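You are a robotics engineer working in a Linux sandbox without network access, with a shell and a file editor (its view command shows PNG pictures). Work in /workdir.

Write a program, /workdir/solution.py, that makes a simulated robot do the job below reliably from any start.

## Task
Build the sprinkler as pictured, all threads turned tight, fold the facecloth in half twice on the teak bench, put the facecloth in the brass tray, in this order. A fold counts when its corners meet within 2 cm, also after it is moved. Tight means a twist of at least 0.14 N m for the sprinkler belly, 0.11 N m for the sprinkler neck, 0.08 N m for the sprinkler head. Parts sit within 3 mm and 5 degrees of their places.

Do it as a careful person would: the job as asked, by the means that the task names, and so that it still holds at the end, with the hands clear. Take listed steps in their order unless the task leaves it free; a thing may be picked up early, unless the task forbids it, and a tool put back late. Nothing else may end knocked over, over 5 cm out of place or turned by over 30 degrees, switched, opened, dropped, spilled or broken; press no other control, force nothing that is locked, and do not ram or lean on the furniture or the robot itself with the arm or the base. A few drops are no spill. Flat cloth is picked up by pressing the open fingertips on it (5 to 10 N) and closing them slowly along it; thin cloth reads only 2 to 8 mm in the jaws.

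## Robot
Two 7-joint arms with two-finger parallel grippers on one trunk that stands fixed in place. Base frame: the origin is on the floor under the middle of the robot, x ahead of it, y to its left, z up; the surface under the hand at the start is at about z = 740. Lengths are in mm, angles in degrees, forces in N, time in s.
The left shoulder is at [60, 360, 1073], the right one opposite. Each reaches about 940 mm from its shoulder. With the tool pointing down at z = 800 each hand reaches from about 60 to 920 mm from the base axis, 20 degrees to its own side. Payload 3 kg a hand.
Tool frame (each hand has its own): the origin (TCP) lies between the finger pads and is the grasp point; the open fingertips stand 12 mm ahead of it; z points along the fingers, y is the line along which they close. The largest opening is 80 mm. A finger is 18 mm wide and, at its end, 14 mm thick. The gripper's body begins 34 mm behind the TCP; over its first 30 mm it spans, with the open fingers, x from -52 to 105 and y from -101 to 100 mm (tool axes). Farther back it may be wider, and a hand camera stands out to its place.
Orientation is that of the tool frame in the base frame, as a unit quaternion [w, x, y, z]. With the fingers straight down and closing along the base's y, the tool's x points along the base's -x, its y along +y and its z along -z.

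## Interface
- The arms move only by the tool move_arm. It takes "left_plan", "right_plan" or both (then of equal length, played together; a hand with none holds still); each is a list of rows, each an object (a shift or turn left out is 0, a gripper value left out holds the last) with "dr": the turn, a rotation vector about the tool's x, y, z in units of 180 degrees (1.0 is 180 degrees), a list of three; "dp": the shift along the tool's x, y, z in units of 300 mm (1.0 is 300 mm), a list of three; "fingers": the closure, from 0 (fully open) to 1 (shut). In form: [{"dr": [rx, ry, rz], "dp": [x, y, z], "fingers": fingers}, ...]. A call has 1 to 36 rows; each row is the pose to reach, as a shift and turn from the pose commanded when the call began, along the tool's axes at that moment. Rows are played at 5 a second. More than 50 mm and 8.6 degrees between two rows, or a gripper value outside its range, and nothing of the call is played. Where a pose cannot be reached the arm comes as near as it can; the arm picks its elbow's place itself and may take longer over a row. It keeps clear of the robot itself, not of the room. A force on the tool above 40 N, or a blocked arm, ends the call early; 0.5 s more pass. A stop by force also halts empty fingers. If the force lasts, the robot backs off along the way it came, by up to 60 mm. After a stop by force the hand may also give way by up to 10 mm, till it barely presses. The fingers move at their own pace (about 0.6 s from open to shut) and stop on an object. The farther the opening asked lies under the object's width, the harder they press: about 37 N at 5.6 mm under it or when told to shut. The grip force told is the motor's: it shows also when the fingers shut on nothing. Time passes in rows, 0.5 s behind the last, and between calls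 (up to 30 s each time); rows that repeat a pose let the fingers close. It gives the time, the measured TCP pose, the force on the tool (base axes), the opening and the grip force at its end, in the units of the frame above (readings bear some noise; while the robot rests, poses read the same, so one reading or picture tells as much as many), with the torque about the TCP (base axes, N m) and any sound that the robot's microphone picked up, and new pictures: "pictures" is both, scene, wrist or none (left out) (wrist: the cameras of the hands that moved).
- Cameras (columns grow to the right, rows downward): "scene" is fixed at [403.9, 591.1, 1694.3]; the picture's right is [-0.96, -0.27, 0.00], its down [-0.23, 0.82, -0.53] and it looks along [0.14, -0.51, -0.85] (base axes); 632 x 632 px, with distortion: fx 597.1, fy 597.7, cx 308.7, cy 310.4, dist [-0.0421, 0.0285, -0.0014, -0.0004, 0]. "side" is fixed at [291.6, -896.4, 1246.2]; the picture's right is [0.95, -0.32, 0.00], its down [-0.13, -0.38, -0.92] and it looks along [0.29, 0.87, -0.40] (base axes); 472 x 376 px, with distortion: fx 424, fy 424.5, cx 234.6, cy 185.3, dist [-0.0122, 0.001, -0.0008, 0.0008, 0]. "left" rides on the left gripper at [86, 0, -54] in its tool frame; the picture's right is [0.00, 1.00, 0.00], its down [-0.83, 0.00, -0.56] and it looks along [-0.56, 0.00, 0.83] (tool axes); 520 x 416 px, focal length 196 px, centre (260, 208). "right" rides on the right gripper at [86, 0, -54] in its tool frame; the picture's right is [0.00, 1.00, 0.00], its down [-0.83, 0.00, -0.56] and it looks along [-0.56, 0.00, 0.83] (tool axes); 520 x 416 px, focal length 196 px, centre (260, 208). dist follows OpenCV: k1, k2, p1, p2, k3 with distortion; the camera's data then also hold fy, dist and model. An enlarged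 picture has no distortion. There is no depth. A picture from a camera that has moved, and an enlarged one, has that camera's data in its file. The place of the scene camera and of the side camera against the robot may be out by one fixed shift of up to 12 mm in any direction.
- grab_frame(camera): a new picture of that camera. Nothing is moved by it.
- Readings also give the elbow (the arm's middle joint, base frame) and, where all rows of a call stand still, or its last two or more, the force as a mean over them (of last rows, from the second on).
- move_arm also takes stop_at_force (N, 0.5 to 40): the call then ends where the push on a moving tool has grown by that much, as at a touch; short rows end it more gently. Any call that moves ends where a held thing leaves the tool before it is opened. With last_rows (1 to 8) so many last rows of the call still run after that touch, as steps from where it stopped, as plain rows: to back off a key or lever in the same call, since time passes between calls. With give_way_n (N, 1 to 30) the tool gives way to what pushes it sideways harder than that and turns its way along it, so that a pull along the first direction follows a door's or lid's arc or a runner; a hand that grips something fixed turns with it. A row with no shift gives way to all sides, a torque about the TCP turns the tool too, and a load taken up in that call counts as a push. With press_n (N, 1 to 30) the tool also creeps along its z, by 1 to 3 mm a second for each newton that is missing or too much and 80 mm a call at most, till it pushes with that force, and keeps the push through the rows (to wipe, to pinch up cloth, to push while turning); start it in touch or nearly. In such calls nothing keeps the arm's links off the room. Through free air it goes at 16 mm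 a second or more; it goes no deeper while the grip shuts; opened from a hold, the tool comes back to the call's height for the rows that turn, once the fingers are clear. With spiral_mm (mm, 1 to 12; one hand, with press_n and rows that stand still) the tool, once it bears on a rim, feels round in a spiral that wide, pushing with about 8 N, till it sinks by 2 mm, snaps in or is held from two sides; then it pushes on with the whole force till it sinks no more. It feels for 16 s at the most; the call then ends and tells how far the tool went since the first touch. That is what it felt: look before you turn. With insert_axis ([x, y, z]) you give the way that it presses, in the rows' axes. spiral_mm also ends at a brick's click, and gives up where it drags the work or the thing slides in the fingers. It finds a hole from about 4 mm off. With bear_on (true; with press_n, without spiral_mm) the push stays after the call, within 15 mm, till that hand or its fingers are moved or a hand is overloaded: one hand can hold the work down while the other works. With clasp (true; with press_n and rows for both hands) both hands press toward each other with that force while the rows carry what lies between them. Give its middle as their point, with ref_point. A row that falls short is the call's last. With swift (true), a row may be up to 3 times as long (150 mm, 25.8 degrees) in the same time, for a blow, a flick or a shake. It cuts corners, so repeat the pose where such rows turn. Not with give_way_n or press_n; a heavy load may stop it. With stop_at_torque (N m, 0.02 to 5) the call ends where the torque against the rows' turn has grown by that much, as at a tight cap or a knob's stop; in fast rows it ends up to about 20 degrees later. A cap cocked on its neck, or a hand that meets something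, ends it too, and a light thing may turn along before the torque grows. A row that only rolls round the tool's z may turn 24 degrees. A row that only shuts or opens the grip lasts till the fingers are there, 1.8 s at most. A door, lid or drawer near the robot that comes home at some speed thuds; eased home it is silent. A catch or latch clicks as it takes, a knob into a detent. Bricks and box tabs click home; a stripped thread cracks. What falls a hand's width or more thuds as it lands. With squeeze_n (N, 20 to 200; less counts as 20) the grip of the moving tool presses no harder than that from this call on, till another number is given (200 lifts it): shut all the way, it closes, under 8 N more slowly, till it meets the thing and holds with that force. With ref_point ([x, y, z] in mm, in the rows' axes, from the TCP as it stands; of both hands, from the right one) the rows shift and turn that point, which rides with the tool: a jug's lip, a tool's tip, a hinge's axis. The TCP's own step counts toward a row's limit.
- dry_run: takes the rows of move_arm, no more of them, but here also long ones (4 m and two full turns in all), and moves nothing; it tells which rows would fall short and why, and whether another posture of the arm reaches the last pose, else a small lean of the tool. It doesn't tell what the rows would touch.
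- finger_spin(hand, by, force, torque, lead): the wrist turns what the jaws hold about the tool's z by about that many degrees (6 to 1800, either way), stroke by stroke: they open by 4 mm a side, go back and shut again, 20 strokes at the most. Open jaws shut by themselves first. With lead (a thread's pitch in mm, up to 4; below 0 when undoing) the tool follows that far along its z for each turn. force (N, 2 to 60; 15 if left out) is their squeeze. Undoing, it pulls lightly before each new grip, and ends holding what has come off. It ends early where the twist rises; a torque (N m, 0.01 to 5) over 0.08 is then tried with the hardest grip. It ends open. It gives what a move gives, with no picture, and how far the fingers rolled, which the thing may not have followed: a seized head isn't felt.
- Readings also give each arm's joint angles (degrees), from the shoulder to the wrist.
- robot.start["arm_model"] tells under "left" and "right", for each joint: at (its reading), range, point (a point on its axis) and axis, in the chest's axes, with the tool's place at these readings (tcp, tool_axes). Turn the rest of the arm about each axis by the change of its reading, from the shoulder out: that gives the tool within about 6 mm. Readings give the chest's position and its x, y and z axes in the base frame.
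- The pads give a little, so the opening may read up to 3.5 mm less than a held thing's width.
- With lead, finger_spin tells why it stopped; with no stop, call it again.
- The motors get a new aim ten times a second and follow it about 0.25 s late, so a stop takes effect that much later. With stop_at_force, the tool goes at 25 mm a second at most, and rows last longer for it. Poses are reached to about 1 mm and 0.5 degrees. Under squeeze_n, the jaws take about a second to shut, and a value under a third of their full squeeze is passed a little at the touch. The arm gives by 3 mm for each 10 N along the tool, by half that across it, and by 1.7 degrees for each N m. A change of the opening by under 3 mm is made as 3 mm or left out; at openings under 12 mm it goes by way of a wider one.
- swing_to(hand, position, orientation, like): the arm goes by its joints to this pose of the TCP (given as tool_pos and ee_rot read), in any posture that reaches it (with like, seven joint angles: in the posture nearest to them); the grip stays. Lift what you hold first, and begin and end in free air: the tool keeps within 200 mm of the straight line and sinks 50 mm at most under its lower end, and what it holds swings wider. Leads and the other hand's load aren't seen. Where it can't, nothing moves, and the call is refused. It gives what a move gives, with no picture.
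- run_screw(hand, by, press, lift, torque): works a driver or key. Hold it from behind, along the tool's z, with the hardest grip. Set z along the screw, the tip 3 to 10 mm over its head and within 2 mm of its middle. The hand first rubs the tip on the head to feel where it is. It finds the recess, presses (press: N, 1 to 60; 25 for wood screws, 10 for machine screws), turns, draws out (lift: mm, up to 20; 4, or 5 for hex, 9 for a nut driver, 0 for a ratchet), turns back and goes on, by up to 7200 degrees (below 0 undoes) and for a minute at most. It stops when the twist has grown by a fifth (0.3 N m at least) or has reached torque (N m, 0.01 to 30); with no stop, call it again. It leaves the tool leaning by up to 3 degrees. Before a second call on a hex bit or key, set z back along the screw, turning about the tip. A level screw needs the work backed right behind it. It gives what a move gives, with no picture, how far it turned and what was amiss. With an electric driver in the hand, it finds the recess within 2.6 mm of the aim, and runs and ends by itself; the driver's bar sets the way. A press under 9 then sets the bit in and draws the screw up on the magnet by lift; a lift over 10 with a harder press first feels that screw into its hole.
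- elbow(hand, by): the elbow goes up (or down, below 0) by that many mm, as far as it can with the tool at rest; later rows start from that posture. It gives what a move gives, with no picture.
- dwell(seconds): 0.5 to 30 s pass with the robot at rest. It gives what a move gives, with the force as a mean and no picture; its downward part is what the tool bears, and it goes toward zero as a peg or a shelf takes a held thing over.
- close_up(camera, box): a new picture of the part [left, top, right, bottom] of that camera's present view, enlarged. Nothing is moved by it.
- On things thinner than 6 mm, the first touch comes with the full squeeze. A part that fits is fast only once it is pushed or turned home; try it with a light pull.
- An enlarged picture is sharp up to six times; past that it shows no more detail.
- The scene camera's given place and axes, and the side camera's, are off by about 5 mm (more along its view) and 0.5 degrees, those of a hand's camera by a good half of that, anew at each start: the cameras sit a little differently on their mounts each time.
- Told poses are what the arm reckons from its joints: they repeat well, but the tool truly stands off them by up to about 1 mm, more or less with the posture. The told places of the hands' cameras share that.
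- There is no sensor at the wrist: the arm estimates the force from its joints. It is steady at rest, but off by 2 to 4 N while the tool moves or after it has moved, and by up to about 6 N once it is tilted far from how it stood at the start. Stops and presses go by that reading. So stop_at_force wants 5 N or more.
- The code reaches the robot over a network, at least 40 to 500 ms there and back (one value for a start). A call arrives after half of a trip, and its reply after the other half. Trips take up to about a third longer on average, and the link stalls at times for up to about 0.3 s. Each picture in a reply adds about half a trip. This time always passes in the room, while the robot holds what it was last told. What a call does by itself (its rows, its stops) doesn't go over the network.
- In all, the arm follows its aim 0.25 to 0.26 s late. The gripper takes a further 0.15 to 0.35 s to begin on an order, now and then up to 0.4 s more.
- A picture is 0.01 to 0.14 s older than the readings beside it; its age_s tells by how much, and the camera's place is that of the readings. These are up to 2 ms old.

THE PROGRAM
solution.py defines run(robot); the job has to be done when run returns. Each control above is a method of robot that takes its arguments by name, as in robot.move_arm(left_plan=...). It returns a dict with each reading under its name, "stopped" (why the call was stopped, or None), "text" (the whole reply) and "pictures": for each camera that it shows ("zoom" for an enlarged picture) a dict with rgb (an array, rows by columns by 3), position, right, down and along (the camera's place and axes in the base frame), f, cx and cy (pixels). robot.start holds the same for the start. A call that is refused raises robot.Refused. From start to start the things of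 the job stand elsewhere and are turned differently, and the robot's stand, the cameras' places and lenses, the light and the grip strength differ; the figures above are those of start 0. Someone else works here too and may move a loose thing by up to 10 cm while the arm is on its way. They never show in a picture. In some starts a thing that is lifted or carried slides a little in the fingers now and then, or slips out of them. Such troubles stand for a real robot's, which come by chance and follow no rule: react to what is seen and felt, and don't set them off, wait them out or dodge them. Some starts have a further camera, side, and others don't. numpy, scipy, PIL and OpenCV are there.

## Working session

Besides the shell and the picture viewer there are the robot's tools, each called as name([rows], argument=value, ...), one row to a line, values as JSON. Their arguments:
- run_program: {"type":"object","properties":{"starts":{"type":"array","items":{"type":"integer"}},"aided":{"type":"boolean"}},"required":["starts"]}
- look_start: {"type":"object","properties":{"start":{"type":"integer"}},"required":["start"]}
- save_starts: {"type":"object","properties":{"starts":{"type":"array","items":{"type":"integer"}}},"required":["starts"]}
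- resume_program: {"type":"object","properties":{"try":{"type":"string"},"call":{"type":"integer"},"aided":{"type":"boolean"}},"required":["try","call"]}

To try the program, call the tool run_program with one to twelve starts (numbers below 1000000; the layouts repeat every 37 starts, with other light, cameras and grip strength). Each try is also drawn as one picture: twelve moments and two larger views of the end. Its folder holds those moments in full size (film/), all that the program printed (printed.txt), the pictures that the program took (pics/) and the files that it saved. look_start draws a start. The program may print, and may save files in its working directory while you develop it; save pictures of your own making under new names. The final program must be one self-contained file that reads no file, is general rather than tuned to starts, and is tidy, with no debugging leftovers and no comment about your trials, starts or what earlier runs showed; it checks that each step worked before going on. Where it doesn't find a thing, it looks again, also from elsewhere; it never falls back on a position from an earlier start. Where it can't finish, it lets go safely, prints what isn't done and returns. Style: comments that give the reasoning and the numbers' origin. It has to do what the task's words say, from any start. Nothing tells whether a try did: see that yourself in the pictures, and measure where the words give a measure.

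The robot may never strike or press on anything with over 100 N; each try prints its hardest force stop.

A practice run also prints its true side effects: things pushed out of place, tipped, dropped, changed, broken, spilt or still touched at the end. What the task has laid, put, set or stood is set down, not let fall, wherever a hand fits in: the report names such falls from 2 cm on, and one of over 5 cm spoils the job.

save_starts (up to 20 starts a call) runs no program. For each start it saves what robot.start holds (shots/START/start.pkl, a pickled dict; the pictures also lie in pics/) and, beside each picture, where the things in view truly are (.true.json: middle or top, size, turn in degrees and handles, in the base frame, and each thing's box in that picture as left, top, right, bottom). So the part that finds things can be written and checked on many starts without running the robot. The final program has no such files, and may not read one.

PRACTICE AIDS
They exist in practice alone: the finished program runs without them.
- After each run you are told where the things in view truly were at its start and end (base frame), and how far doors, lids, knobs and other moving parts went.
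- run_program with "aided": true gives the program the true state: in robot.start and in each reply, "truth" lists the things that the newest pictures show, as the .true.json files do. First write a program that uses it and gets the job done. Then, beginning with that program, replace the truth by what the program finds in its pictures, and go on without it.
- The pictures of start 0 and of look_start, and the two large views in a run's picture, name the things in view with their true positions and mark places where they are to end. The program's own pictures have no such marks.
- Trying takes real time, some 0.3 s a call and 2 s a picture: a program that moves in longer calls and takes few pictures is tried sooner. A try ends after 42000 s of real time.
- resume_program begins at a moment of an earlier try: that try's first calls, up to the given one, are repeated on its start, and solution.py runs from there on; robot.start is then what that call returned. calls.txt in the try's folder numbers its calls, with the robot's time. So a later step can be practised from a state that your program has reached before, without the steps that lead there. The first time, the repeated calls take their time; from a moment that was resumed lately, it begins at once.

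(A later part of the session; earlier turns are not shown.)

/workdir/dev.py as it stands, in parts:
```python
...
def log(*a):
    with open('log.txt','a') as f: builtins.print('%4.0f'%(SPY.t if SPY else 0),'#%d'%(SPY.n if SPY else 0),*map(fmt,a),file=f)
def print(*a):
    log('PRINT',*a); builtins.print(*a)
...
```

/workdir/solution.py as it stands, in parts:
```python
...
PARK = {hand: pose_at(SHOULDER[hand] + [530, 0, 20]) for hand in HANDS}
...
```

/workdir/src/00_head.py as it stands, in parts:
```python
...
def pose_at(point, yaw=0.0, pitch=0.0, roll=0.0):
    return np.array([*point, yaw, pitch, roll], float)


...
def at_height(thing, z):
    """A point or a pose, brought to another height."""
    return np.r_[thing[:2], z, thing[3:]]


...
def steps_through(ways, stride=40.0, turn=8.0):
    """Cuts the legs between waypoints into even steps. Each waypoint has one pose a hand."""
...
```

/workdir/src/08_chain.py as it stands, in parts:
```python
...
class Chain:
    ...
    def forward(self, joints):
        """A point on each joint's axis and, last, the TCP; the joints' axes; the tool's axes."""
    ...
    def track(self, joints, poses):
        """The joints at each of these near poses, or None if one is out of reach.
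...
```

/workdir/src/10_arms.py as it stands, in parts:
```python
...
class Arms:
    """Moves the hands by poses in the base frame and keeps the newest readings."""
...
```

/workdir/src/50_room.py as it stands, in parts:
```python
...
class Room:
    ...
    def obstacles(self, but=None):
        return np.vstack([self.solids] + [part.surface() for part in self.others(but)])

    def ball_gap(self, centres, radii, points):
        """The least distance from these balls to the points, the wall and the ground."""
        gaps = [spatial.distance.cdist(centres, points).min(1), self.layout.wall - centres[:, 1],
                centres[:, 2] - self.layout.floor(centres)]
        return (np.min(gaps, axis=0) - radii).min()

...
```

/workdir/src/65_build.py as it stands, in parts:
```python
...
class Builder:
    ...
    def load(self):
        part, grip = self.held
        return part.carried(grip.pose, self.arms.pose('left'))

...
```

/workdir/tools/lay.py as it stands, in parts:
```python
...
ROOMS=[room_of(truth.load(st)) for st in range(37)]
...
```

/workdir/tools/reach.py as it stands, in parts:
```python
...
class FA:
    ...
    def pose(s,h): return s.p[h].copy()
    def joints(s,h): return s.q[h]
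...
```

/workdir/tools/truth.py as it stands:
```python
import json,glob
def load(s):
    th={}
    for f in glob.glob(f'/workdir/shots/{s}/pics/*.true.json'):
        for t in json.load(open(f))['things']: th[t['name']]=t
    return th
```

run_program(starts=[28,10,25,4,5,3,24,35], aided=true)

```text
start 28: the program ran to its end; ended at 313 s after 131 calls; force stops 0; side effects: none; picture: runs/039_start28/film.png
truly, at the start (base frame, mm): sprinkler foot middle [608.0, 149.0, 769.0], turned -88.0 degrees; sieve thimble middle [441.0, 326.0, 752.0], turned 93.0 degrees; petal collar middle [500.0, 202.0, 755.0], turned 129.0 degrees; sprinkler belly middle [706.0, 241.0, 776.0], turned -84.0 degrees; sprinkler neck middle [602.0, 255.0, 761.0], turned 78.0 degrees; sprinkler head middle [527.0, 62.0, 753.0], turned 100.0 degrees; facecloth middle [663.0, -466.0, 762.0], its own corners [[642.0, -361.0, 770.0], [731.0, -375.0, 743.0], [721.0, -416.0, 749.0], [546.0, -491.0, 748.0]], 26% lying open; teak bench top [783.0, 78.0, 740.0], turned -90.0 degrees; towel tray top [603.0, -103.0, 744.0], turned -104.0 degrees; sprinkler board middle [586.0, 211.0, 745.0], turned -88.0 degrees; brass tray middle [603.0, -103.0, 749.0], turned -104.0 degrees; sprinkler leaflet middle [904.0, 132.0, 873.0], turned -94.0 degrees
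truly, at the end (base frame, mm): sprinkler foot middle [608.0, 149.0, 769.0], turned -88.0 degrees; sieve thimble middle [441.0, 326.0, 752.0], turned 93.0 degrees; petal collar middle [500.0, 202.0, 755.0], turned 129.0 degrees; sprinkler belly middle [706.0, 241.0, 776.0], turned -84.0 degrees; sprinkler neck middle [602.0, 255.0, 761.0], turned 78.0 degrees; sprinkler head middle [527.0, 62.0, 753.0], turned 100.0 degrees; facecloth middle [626.0, -364.0, 750.0], its own corners [[818.0, -380.0, 771.0], [808.0, -376.0, 749.0], [427.0, -331.0, 748.0], [470.0, -243.0, 743.0]], 46% lying open; teak bench top [783.0, 78.0, 740.0], turned -90.0 degrees; towel tray top [602.0, -110.0, 744.0], turned -104.0 degrees; brass tray middle [602.0, -110.0, 749.0], turned -104.0 degrees

start 10: the program ran to its end; ended at 321 s after 131 calls; force stops 0; side effects: none; picture: runs/039_start10/film.png
truly, at the start (base frame, mm): sprinkler foot middle [508.0, 195.0, 769.0], turned -90.0 degrees; sieve thimble middle [374.0, 358.0, 762.0], turned 14.0 degrees; petal collar middle [423.0, 178.0, 755.0], turned 12.0 degrees; sprinkler belly middle [605.0, 258.0, 776.0], turned 52.0 degrees; sprinkler neck middle [510.0, 294.0, 761.0], turned -36.0 degrees; sprinkler head middle [374.0, 280.0, 763.0], turned -147.0 degrees; facecloth middle [660.0, -343.0, 761.0], its own corners [[595.0, -261.0, 769.0], [679.0, -233.0, 743.0], [692.0, -277.0, 746.0], [563.0, -405.0, 745.0]], 27% lying open; teak bench top [683.0, 128.0, 740.0], turned -90.0 degrees; towel tray top [525.0, -38.0, 744.0], turned -89.0 degrees; sprinkler board middle [488.0, 257.0, 745.0], turned -90.0 degrees; brass tray middle [525.0, -38.0, 749.0], turned -89.0 degrees; sprinkler leaflet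 middle [797.0, 40.0, 873.0], turned -95.0 degrees
truly, at the end (base frame, mm): sprinkler foot middle [508.0, 195.0, 769.0], turned -90.0 degrees; sieve thimble middle [374.0, 358.0, 762.0], turned 14.0 degrees; petal collar middle [423.0, 178.0, 755.0], turned 12.0 degrees; sprinkler belly middle [605.0, 258.0, 776.0], turned 52.0 degrees; sprinkler neck middle [510.0, 294.0, 761.0], turned -36.0 degrees; sprinkler head middle [374.0, 280.0, 763.0], turned -147.0 degrees; facecloth middle [536.0, -306.0, 746.0], its own corners [[729.0, -378.0, 746.0], [668.0, -477.0, 743.0], [313.0, -303.0, 743.0], [367.0, -227.0, 754.0]], 67% lying open; teak bench top [683.0, 128.0, 740.0], turned -90.0 degrees; towel tray top [517.0, -49.0, 744.0], turned -88.0 degrees; brass tray middle [517.0, -49.0, 749.0], turned -88.0 degrees

start 25: the program ran to its end; ended at 855 s after 358 calls; force stops 0; side effects: none; picture: runs/039_start25/film.png
truly, at the start (base frame, mm): sprinkler foot middle [484.0, 198.0, 769.0], turned -126.0 degrees; sieve thimble middle [329.0, 326.0, 762.0], turned -64.0 degrees; petal collar middle [319.0, 159.0, 755.0], turned 60.0 degrees; sprinkler belly middle [508.0, 325.0, 786.0], turned -86.0 degrees; sprinkler neck middle [432.0, 328.0, 761.0], turned -98.0 degrees; sprinkler head middle [343.0, 236.0, 763.0], turned -142.0 degrees; facecloth middle [603.0, -352.0, 760.0], its own corners [[580.0, -253.0, 772.0], [670.0, -261.0, 743.0], [661.0, -296.0, 749.0], [484.0, -370.0, 751.0]], 28% lying open; teak bench top [633.0, 128.0, 740.0], turned -90.0 degrees; towel tray top [448.0, -40.0, 744.0], turned -74.0 degrees; sprinkler leaflet middle [780.0, 196.0, 873.0], turned -76.0 degrees; sprinkler board middle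 [412.0, 263.0, 745.0], turned -86.0 degrees; brass tray middle [448.0, -40.0, 749.0], turned -74.0 degrees
truly, at the end (base frame, mm): sprinkler foot middle [484.0, 198.0, 769.0], turned -126.0 degrees; sieve thimble middle [329.0, 326.0, 762.0], turned -64.0 degrees; petal collar middle [319.0, 159.0, 755.0], turned 60.0 degrees; sprinkler belly middle [508.0, 325.0, 786.0], turned -86.0 degrees; sprinkler neck middle [432.0, 328.0, 761.0], turned -98.0 degrees; sprinkler head middle [343.0, 236.0, 763.0], turned -142.0 degrees; facecloth middle [532.0, -334.0, 752.0], its own corners [[700.0, -455.0, 751.0], [706.0, -396.0, 749.0], [332.0, -269.0, 752.0], [353.0, -287.0, 762.0]], 36% lying open; teak bench top [633.0, 128.0, 740.0], turned -90.0 degrees; towel tray top [448.0, -40.0, 744.0], turned -74.0 degrees; brass tray middle [448.0, -40.0, 749.0], turned -74.0 degrees; yellow t-shirt middle [651.0, -878.0, 766.0], its own corners (two of the hem, then the upper outer ends) [[668.0, -886.0, 741.0], [634.0, -828.0, 741.0], [612.0, -792.0, 745.0], [717.0, -951.0, 741.0]], the middle of its top edge [650.0, -763.0, 741.0], 24% lying open

start 4: the program ran to its end; ended at 409 s after 181 calls; force stops 0; side effects: none; picture: runs/039_start4/film.png
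truly, at the start (base frame, mm): sprinkler foot middle [492.0, 117.0, 769.0], turned -73.0 degrees; sieve thimble middle [352.0, 147.0, 752.0], turned -178.0 degrees; petal collar middle [316.0, 86.0, 745.0], turned -83.0 degrees; sprinkler belly middle [499.0, 199.0, 776.0], turned -107.0 degrees; sprinkler neck middle [566.0, 136.0, 761.0], turned 146.0 degrees; sprinkler head middle [383.0, 317.0, 755.0], turned 179.0 degrees; facecloth middle [583.0, -523.0, 760.0], its own corners [[561.0, -424.0, 773.0], [649.0, -425.0, 743.0], [645.0, -484.0, 747.0], [464.0, -555.0, 746.0]], 29% lying open; teak bench top [683.0, 28.0, 740.0], turned -90.0 degrees; towel tray top [462.0, -83.0, 744.0], turned -91.0 degrees; sprinkler board middle [509.0, 153.0, 745.0], turned -89.0 degrees; brass tray middle [462.0, -83.0, 749.0], turned -91.0 degrees; sprinkler leaflet middle [817.0, 83.0, 873.0], turned -84.0 degrees
truly, at the end (base frame, mm): sprinkler foot middle [492.0, 117.0, 769.0], turned -73.0 degrees; sieve thimble middle [352.0, 147.0, 752.0], turned -178.0 degrees; petal collar middle [316.0, 86.0, 745.0], turned -83.0 degrees; sprinkler belly middle [499.0, 199.0, 776.0], turned -107.0 degrees; sprinkler neck middle [566.0, 136.0, 761.0], turned 146.0 degrees; sprinkler head middle [383.0, 317.0, 755.0], turned 179.0 degrees; facecloth middle [528.0, -370.0, 751.0], its own corners [[711.0, -437.0, 756.0], [704.0, -424.0, 749.0], [330.0, -317.0, 749.0], [373.0, -261.0, 743.0]], 43% lying open; teak bench top [683.0, 28.0, 740.0], turned -90.0 degrees; towel tray top [462.0, -83.0, 744.0], turned -91.0 degrees; brass tray middle [462.0, -83.0, 749.0], turned -91.0 degrees

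start 5: the program ran to its end; ended at 230 s after 115 calls; force stops 0; side effects: none; picture: runs/039_start5/film.png
truly, at the start (base frame, mm): sprinkler foot middle [505.0, 362.0, 769.0], turned -36.0 degrees; sieve thimble middle [390.0, 397.0, 762.0], turned -58.0 degrees; petal collar middle [365.0, 320.0, 755.0], turned 34.0 degrees; sprinkler belly middle [569.0, 269.0, 776.0], turned 14.0 degrees; sprinkler neck middle [384.0, 253.0, 761.0], turned 13.0 degrees; sprinkler head middle [302.0, 299.0, 763.0], turned -170.0 degrees; facecloth middle [597.0, -373.0, 760.0], its own corners [[558.0, -281.0, 775.0], [651.0, -269.0, 743.0], [641.0, -330.0, 765.0], [481.0, -411.0, 747.0]], 30% lying open; teak bench top [633.0, 178.0, 740.0], turned -90.0 degrees; towel tray top [452.0, 57.0, 744.0], turned -87.0 degrees; sprinkler leaflet middle [764.0, 133.0, 873.0], turned -81.0 degrees; sprinkler board middle [438.0, 307.0, 745.0], turned -90.0 degrees; brass tray middle [452.0, 57.0, 749.0], turned -87.0 degrees
truly, at the end (base frame, mm): sprinkler foot middle [505.0, 362.0, 769.0], turned -36.0 degrees; sieve thimble middle [390.0, 397.0, 762.0], turned -58.0 degrees; petal collar middle [365.0, 320.0, 755.0], turned 34.0 degrees; sprinkler belly middle [569.0, 269.0, 776.0], turned 14.0 degrees; sprinkler neck middle [384.0, 253.0, 761.0], turned 13.0 degrees; sprinkler head middle [302.0, 299.0, 763.0], turned -170.0 degrees; facecloth middle [534.0, -242.0, 750.0], its own corners [[731.0, -281.0, 756.0], [666.0, -419.0, 743.0], [307.0, -250.0, 744.0], [405.0, -94.0, 743.0]], 68% lying open; teak bench top [633.0, 178.0, 740.0], turned -90.0 degrees; towel tray top [452.0, 57.0, 744.0], turned -87.0 degrees; brass tray middle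 [452.0, 57.0, 749.0], turned -87.0 degrees

start 3: the program ran to its end; ended at 508 s after 216 calls; force stops 0; side effects: towel tray was pushed out of place; picture: runs/039_start3/film.png
truly, at the start (base frame, mm): sprinkler foot middle [574.0, 222.0, 769.0], turned 83.0 degrees; sieve thimble middle [436.0, 353.0, 762.0], turned -24.0 degrees; petal collar middle [395.0, 175.0, 751.0], turned -55.0 degrees; sprinkler belly middle [660.0, 301.0, 776.0], turned -102.0 degrees; sprinkler neck middle [514.0, 320.0, 761.0], turned -154.0 degrees; sprinkler head middle [405.0, 266.0, 763.0], turned -143.0 degrees; facecloth middle [720.0, -393.0, 761.0], its own corners [[650.0, -307.0, 765.0], [737.0, -280.0, 743.0], [749.0, -327.0, 748.0], [624.0, -464.0, 745.0]], 27% lying open; teak bench top [733.0, 128.0, 740.0], turned -90.0 degrees; towel tray top [544.0, -35.0, 744.0], turned -72.0 degrees; sprinkler board middle [550.0, 270.0, 745.0], turned -89.0 degrees; brass tray middle [544.0, -35.0, 749.0], turned -72.0 degrees; sprinkler leaflet middle [862.0, 198.0, 873.0], turned -86.0 degrees
truly, at the end (base frame, mm): sprinkler foot middle [574.0, 222.0, 769.0], turned 83.0 degrees; sieve thimble middle [436.0, 353.0, 762.0], turned -24.0 degrees; petal collar middle [395.0, 175.0, 751.0], turned -55.0 degrees; sprinkler belly middle [660.0, 301.0, 776.0], turned -102.0 degrees; sprinkler neck middle [514.0, 320.0, 761.0], turned -154.0 degrees; sprinkler head middle [405.0, 266.0, 763.0], turned -143.0 degrees; facecloth middle [582.0, -342.0, 748.0], its own corners [[776.0, -386.0, 749.0], [767.0, -400.0, 750.0], [406.0, -256.0, 755.0], [409.0, -251.0, 758.0]], 50% lying open; teak bench top [733.0, 128.0, 740.0], turned -90.0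 degrees; towel tray top [520.0, -94.0, 744.0], turned -69.0 degrees; brass tray middle [520.0, -94.0, 749.0], turned -69.0 degrees

start 24: the program ran to its end; ended at 84 s after 63 calls; force stops 0; side effects: face towel is still touched; picture: runs/039_start24/film.png
truly, at the start (base frame, mm): sprinkler foot middle [603.0, 161.0, 769.0], turned -86.0 degrees; sieve thimble middle [473.0, 315.0, 762.0], turned 81.0 degrees; petal collar middle [520.0, 194.0, 755.0], turned -91.0 degrees; sprinkler belly middle [699.0, 233.0, 776.0], turned 47.0 degrees; sprinkler neck middle [575.0, 251.0, 761.0], turned 111.0 degrees; sprinkler head middle [452.0, 208.0, 763.0], turned 163.0 degrees; facecloth middle [718.0, -418.0, 760.0], its own corners [[652.0, -339.0, 772.0], [733.0, -302.0, 743.0], [764.0, -351.0, 743.0], [622.0, -501.0, 749.0]], 29% lying open; teak bench top [783.0, 78.0, 740.0], turned -90.0 degrees; towel tray top [585.0, -97.0, 744.0], turned -110.0 degrees; sprinkler board middle [579.0, 222.0, 745.0], turned -86.0 degrees; sprinkler leaflet middle [929.0, 87.0, 873.0], turned -89.0 degrees; brass tray middle [585.0, -97.0, 749.0], turned -110.0 degrees
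truly, at the end (base frame, mm): sprinkler foot middle [603.0, 161.0, 769.0], turned -86.0 degrees; sieve thimble middle [473.0, 315.0, 762.0], turned 81.0 degrees; petal collar middle [520.0, 194.0, 755.0], turned -91.0 degrees; sprinkler belly middle [699.0, 233.0, 776.0], turned 47.0 degrees; sprinkler neck middle [575.0, 251.0, 761.0], turned 111.0 degrees; sprinkler head middle [452.0, 208.0, 763.0], turned 163.0 degrees; facecloth middle [583.0, -409.0, 1089.0], its own corners [[661.0, -397.0, 1102.0], [592.0, -405.0, 1305.0], [526.0, -412.0, 969.0], [590.0, -410.0, 852.0]], 14% lying open; teak bench top [783.0, 78.0, 740.0], turned -90.0 degrees; towel tray top [585.0, -97.0, 744.0], turned -110.0 degrees; brass tray middle [585.0, -97.0, 749.0], turned -110.0 degrees; sprinkler board middle [579.0, 222.0, 745.0], turned -86.0 degrees

start 35: the program ran to its end; ended at 221 s after 104 calls; force stops 0; side effects: none; picture: runs/039_start35/film.png
truly, at the start (base frame, mm): sprinkler foot middle [517.0, 328.0, 769.0], turned 78.0 degrees; sieve thimble middle [376.0, 404.0, 749.0], turned -92.0 degrees; petal collar middle [401.0, 474.0, 751.0], turned 124.0 degrees; sprinkler belly middle [641.0, 440.0, 776.0], turned 64.0 degrees; sprinkler neck middle [656.0, 350.0, 761.0], turned 32.0 degrees; sprinkler head middle [542.0, 511.0, 753.0], turned -156.0 degrees; facecloth middle [706.0, -310.0, 762.0], its own corners [[689.0, -210.0, 770.0], [774.0, -217.0, 743.0], [768.0, -267.0, 745.0], [584.0, -333.0, 749.0]], 27% lying open; teak bench top [733.0, 228.0, 740.0], turned -90.0 degrees; towel tray top [529.0, 85.0, 744.0], turned -83.0 degrees; sprinkler board middle [538.0, 357.0, 745.0], turned -90.0 degrees; brass tray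 middle [529.0, 85.0, 749.0], turned -83.0 degrees; sprinkler leaflet middle [846.0, 201.0, 873.0], turned -85.0 degrees
truly, at the end (base frame, mm): sprinkler foot middle [517.0, 328.0, 769.0], turned 78.0 degrees; sieve thimble middle [376.0, 404.0, 749.0], turned -92.0 degrees; petal collar middle [401.0, 474.0, 751.0], turned 124.0 degrees; sprinkler belly middle [641.0, 440.0, 776.0], turned 64.0 degrees; sprinkler neck middle [656.0, 350.0, 761.0], turned 32.0 degrees; sprinkler head middle [542.0, 511.0, 753.0], turned -156.0 degrees; facecloth middle [568.0, -251.0, 746.0], its own corners [[784.0, -185.0, 765.0], [712.0, -425.0, 743.0], [349.0, -322.0, 733.0], [429.0, -61.0, 743.0]], 89% lying open; teak bench top [733.0, 228.0, 740.0], turned -90.0 degrees; towel tray top [529.0, 85.0, 744.0], turned -83.0 degrees; brass tray middle [529.0, 85.0, 749.0], turned -83.0 degrees
```

```bash
cd /workdir; cat > /tmp/pv.py <<'E'
import re,glob,collections,sys
G=collections.defaultdict(list)
num=lambda s:[float(x) if x not in('-','') else 0 for x in re.findall(r'-?[\d.]*',s) if x not in ('',)] 
for f in sorted(glob.glob('/workdir/runs/%s_start*/log.txt'%sys.argv[1])):
    for l in open(f):
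        if 'PINCH' in l:
            g=re.findall(r'\[([^\[\]]*)\]',l); g=[[float(x) if x not in('-','') else 0 for x in s.split(' ')] for s in g]
            for h in (0,1): G[tuple(map(int,g[0]))].append((f.split('start')[1].split('/')[0],'LR'[h],g[1][h],g[3][h],g[5][h],g[6+h]))
for k,v in sorted(G.items()):
    print(k,'%d/%d'%(sum(x[4]>3.2 for x in v),len(v)),' '.join('%s%s:%.1f/%.0fN/w%.1f(%d,%d)'%(x[0],x[1],x[2],x[3],x[4],x[5][1],x[5][2]) for x in v))
E
python3 /tmp/pv.py 039; grep -c PINCH runs/039_start*/log.txt; grep '!' runs/039_start*/log.txt | cut -c1-150 | head; tail -n 3 runs/039_start24/log.txt | cut -c1-200
```

```text
(36, 16, 0, 13) 8/10 10L:29.0/13N/w3.7(68,-53) 10R:18.9/12N/w4.4(24,-46) 25L:15.6/12N/w5.9(-1,-14) 25R:15.4/12N/w6.3(-2,-12) 25L:18.0/13N/w4.0(25,-38) 25R:18.7/13N/w4.3(16,-44) 3L:17.0/13N/w4.7(29,-33) 3R:21.0/13N/w6.2(3,-41) 35L:14.6/12N/w2.4(1,-8) 35R:15.2/13N/w2.9(0,-14)
(36, 18, 0, 7) 7/10 25L:19.1/7N/w4.3(26,-35) 25R:18.9/6N/w4.3(25,-39) 25L:18.8/7N/w6.3(33,-53) 25R:20.3/7N/w0.0(8,-55) 28L:29.7/6N/w0.0(-19,-61) 28R:15.6/7N/w4.2(-2,-14) 3L:29.7/7N/w5.0(20,-34) 3R:20.1/5N/w5.0(16,-10) 4L:18.7/7N/w0.0(15,-47) 4R:18.5/8N/w4.0(29,-33)
(36, 18, 4, 8) 9/10 10L:19.3/8N/w5.9(2,-12) 10R:19.1/8N/w8.1(34,-13) 25L:16.4/8N/w3.3(-1,-13) 25R:16.0/8N/w4.3(-1,-13) 25L:17.0/8N/w4.3(35,-50) 25R:18.6/8N/w4.3(13,-43) 3L:14.4/6N/w6.5(-1,-12) 3R:15.6/9N/w5.9(-2,-12) 4L:18.5/7N/w2.4(-24,-35) 4R:16.9/8N/w4.0(18,-31)
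(44, 20, 0, 13) 9/10 25L:18.0/12N/w4.6(21,-33) 25R:17.9/13N/w6.9(23,-32) 25L:17.5/14N/w4.3(58,-47) 25R:20.2/13N/w5.9(1,-20) 28L:29.1/13N/w0.0(-22,-59) 28R:14.8/12N/w4.4(-1,-12) 3L:29.4/13N/w6.5(16,-30) 3R:19.0/12N/w5.3(17,-12) 4L:15.1/13N/w5.6(-2,-12) 4R:15.2/12N/w4.0(-1,-14)
(44, 20, 3, 8) 12/12 25L:17.0/8N/w5.0(14,-24) 25R:17.0/8N/w5.0(19,-30) 25L:20.1/6N/w7.3(31,-42) 25R:18.0/8N/w4.3(30,-5) 28L:14.2/9N/w4.4(-1,-10) 28R:14.0/8N/w4.4(-1,-10) 3L:31.2/8N/w5.6(18,-31) 3R:18.1/9N/w5.9(10,-29) 35L:14.0/8N/w4.3(-1,-9) 35R:14.2/8N/w6.0(1,6) 4L:14.4/9N/w4.0(-1,-10) 4R:13.7/8N/w4.0(-1,-9)
(44, 20, 4, 13) 10/10 10L:14.4/12N/w6.3(-12,15) 10R:18.6/12N/w4.1(0,2) 25L:16.1/13N/w5.0(41,-44) 25R:18.1/12N/w5.0(5,-30) 3L:14.0/14N/w5.0(-1,-10) 3R:15.5/14N/w5.0(-2,-12) 4L:17.6/12N/w8.0(-3,-14) 4R:16.3/13N/w4.8(15,-20) 5L:18.9/12N/w4.2(-49,-61) 5R:13.9/13N/w5.3(-3,-24)
(44, 36, 0, 10) 12/12 10L:15.3/10N/w5.5(-9,-29) 10R:16.2/10N/w5.2(-8,-29) 25L:18.4/10N/w4.6(22,-36) 25R:20.8/10N/w6.9(18,-28) 25L:22.4/10N/w9.9(5,-16) 25R:20.4/10N/w5.0(-1,-12) 3L:19.2/10N/w6.5(3,-13) 3R:21.1/12N/w6.2(2,-14) 4L:19.3/10N/w7.2(-2,0) 4R:17.6/10N/w4.4(3,-16) 5L:15.9/10N/w8.1(-11,-29) 5R:17.5/10N/w5.3(2,-50)
(50, 22, 7, 10) 11/12 25L:17.1/9N/w12.2(13,-29) 25R:16.9/9N/w5.3(4,-15) 25L:17.0/9N/w8.9(17,-35) 25R:17.1/9N/w8.2(11,-34) 28L:16.6/9N/w4.4(-1,-11) 28R:16.3/10N/w4.2(-1,-11) 3L:33.1/9N/w3.4(16,-33) 3R:18.0/10N/w9.3(10,-19) 35L:16.1/9N/w2.9(1,4) 35R:16.3/10N/w6.5(-1,4) 4L:16.7/10N/w4.0(0,-12) 4R:15.7/10N/w4.4(-1,-5)
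(50, 23, 0, 8) 10/12 25L:16.1/8N/w4.3(-2,-12) 25R:15.6/9N/w4.3(-2,-12) 25L:19.8/8N/w7.9(7,-23) 25R:20.7/8N/w4.6(6,-40) 28L:15.3/8N/w4.2(-1,-14) 28R:15.4/6N/w4.6(-1,-12) 3L:29.4/8N/w3.1(29,-48) 3R:21.3/9N/w13.6(9,-26) 35L:14.6/9N/w2.6(0,10) 35R:15.7/8N/w3.8(1,1) 4L:15.7/8N/w4.0(0,-11) 4R:15.2/8N/w5.6(-2,-10)
(50, 23, 3, 8) 13/14 10L:13.8/9N/w4.8(-2,-11) 10R:14.6/10N/w4.4(-1,-12) 25L:17.0/8N/w8.6(27,-44) 25R:19.0/8N/w5.0(4,-26) 25L:24.0/8N/w9.6(19,-28) 25R:18.2/7N/w9.6(11,-34) 3L:15.2/9N/w4.7(0,-12) 3R:17.1/8N/w6.2(-2,-14) 3L:31.2/8N/w4.7(7,-32) 3R:17.2/7N/w6.2(2,-18) 4L:14.6/9N/w7.6(-15,18) 4R:18.5/8N/w4.8(13,-24) 5L:20.1/8N/w3.1(70,-20) 5R:15.5/8N/w6.4(-1,-11)
(50, 33, 0, 8) 12/12 25L:18.3/7N/w12.2(18,-24) 25R:18.7/8N/w5.0(2,-22) 25L:19.2/8N/w7.6(15,-28) 25R:21.4/8N/w4.3(-9,-49) 28L:15.4/7N/w4.6(-7,-28) 28R:15.6/9N/w4.4(-8,-30) 3L:29.2/8N/w4.3(11,-32) 3R:21.6/7N/w7.8(13,-24) 4L:17.0/8N/w7.2(1,12) 4R:19.7/8N/w8.0(8,-17) 5L:15.7/8N/w4.2(-12,-28) 5R:15.1/8N/w4.2(-11,-27)
(60, 28, 2, 8) 7/8 10L:16.5/9N/w5.2(27,-51) 10R:17.6/7N/w5.9(31,-12) 25L:14.6/8N/w4.6(-2,-6) 25R:14.1/9N/w4.6(-1,-11) 25L:18.8/8N/w8.6(-4,-6) 25R:19.6/8N/w5.9(16,-26) 3L:30.3/8N/w3.1(-7,-26) 3R:15.5/9N/w6.8(-1,-11)
runs/039_start10/log.txt:6
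runs/039_start24/log.txt:0
runs/039_start25/log.txt:23
runs/039_start28/log.txt:6
runs/039_start3/log.txt:13
runs/039_start35/log.txt:4
runs/039_start4/log.txt:10
runs/039_start5/log.txt:4
runs/039_start10/log.txt: 187 #86    ! [stopped in row 5 (right hand): the held thing left the tool; the commanded pose is now the measured one]
runs/039_start25/log.txt: 176 #96    ! [stopped in row 6 (left hand): the held thing left the tool; the commanded pose is now the measured one]
runs/039_start25/log.txt: 289 #133    ! [stopped in row 4 (right hand): the held thing left the tool; the commanded pose is now the measured one]
runs/039_start25/log.txt: 292 #134    ! [stopped in row 3 (left hand): the held thing left the tool; the commanded pose is now the measured one]
runs/039_start25/log.txt: 474 #207    ! [stopped in row 3 (right hand): the held thing left the tool; the commanded pose is now the measured one]
runs/039_start25/log.txt: 477 #208    ! [stopped in row 4 (left hand): the held thing left the tool; the commanded pose is now the measured one]
runs/039_start25/log.txt: 540 #233    ! [stopped in row 9 (right hand): the held thing left the tool; the commanded pose is now the measured one]
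runs/039_start25/log.txt: 541 #234    ! [stopped in row 3 (right hand): the held thing left the tool; the commanded pose is now the measured one]
runs/039_start25/log.txt: 647 #271    ! [stopped in row 6 (right hand): the held thing left the tool; the commanded pose is now the measured one]
runs/039_start25/log.txt: 713 #296    ! [stopped in row 4 (right hand): the held thing left the tool; the commanded pose is now the measured one]
    raise Mishap(otherwise)
<run_path>.Mishap: no corner stood out to be caught
```

```bash
cd /workdir
cat > /tmp/meet.py <<'E'
exec(open('/workdir/tools/lay.py').read().split("if __name__")[0])
def balls(h,q):
    c,r=CH[h].balls(q); P,ax,T=CH[h].forward(q)
    c=np.vstack([c,P[7]+np.array([[0,-65,-65],[0,65,-65],[65,0,-70]])@T.T,(P[0]+P[2])/2,P[0]]); return c,np.r_[r,42,42,45,60,65]
def gap(ql,qr):
    a,b=balls('left',ql),balls('right',qr); D=spatial.distance.cdist(a[0],b[0])-a[1][:,None]-b[1]; i=np.unravel_index(D.argmin(),D.shape); return round(D.min()),tuple(map(int,i))
ok=[]
for d in sorted(glob.glob('/workdir/runs/03[78]_start*')):
    st,mv=pickle.load(open(d+'/moves.pkl','rb'))
    for n,name,kw,r in mv:
        if 'left_joint angles' not in r: continue
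        g=gap(np.array(r['left_joint angles']),np.array(r['right_joint angles']))
        if 'other arm' in r['text']: print(d[-11:],n,g,np.round(r['left_tool_pos']),np.round(r['right_tool_pos']),np.round(r['right_elbow']),np.round(r['right_joint angles']))
        else: ok.append(g)
print(sorted(ok)[:12])
E
python3 /tmp/meet.py | awk '!s[$1]++ || NR>40' | cut -c1-200 | head -30
```

```text
037_start28 324 (1, (10, 2)) [ 457. -309.  979.] [ 783. -446.  971.] [ 322. -348. 1267.] [   9.   40.  -22.   78.   16.   65. -175.]
/037_start4 295 (81, (7, 17)) [ 332. -418.  908.] [ 660. -545.  900.] [ 194. -653. 1130.] [ 100.  -79.  -93.  104.  -80.   84. -137.]
/037_start5 293 (12, (6, 2)) [ 353. -208.  905.] [ 699. -335.  899.] [ 272. -212. 1272.] [  50.   43.  -55.  104.   42.   55. -183.]
038_start10 26 (14, (7, 2)) [ 413. -151. 1092.] [ 690. -462.  870.] [ 304. -283. 1276.] [  30.   40.  -44.  106.   36.   49. -176.]
038_start25 57 (15, (11, 2)) [ 410. -205. 1092.] [ 691. -512.  871.] [ 308. -336. 1284.] [  16.   37.  -33.  104.   27.   47. -176.]
038_start28 58 (3, (10, 2)) [ 446. -316.  915.] [ 784. -502.  870.] [ 346. -394. 1227.] [  -4.   48.  -10.   78.    9.   56. -161.]
/038_start3 26 (15, (13, 2)) [ 454. -170. 1093.] [ 734. -490.  869.] [ 331. -316. 1251.] [  20.   45.  -37.   93.   32.   53. -174.]
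/038_start4 27 (47, (10, 16)) [ 330. -374.  901.] [ 690. -526.  870.] [ 286. -438. 1296.] [ -22.   32.    8.  104.   -6.   44. -156.]
[(2, (10, 2)), (3, (10, 4)), (5, (7, 2)), (8, (7, 2)), (10, (7, 2)), (10, (7, 2)), (14, (6, 2)), (15, (13, 2)), (15, (13, 2)), (18, (4, 2)), (18, (4, 2)), (23, (7, 2))]
```

```bash
cd /workdir && cat > /tmp/way.py <<'E'
exec(open('/workdir/tools/lay.py').read().split("if __name__")[0])
def why(R,hand,q,pose,ways):
    ch=CH[hand]; pts=R.obstacles()
    for p in steps_through([pose,*ways],turn=12):
        lo,hi=ch.low,ch.high; ch.low,ch.high=lo-50,hi+50; n=ch.track(q,p[None]); ch.low,ch.high=lo,hi
        if n is None: print('unreach',p.round()); return
        q=n[0]; g=R.ball_gap(*ch.balls(q),pts)
        if (q<lo+3).any() or (q>hi-3).any() or g<15: print('limit',p.round(),q.round(),round(g)); return
    print('ok')
print(CH['left'].low,CH['left'].high,CH['right'].low,CH['right'].high)
for run,k,hand,goal in (('038_start4',4,'left',PARK['left']),('038_start5',5,'right',pose_at((338,-246,910),-24))):
    st,mv=pickle.load(open(f'/workdir/runs/{run}/moves.pkl','rb')); r=mv[-1][3]
    class Rb: start=dict(st,**r)
    A=Arms(Rb); A.reply=r; p=A.pose(hand); q=A.joints(hand); print(p.round(),q.round())
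    why(ROOMS[k],hand,q,p,[p,at_height(goal,max(p[2],goal[2])),goal])
E
python3 /tmp/way.py
```

```text
[-164.  -99. -164.    6. -164.  -33. -209.] [164.  99. 164. 174. 164. 179. 119.] [-164.  -99. -164.    6. -164.  -33. -209.] [164.  99. 164. 174. 164. 179. 119.]
[ 329. -373.  940.  -24.  -15.    0.] [ 34.  69.  71.  69. -78.  77.  76.]
limit [ 551.  250. 1070.   -4.   -2.    0.] [-73.  64. 108. 124. -60.  88.  52.] 6
[ 523. -227. 1100.   -0.   15.    0.] [ 20.  -4.  -5. 116.   4.  82.  14.]
limit [ 338. -246.  948.  -24.    0.    0.] [ 18. -34.   5. 171.   4.  43.  44.] 291
```

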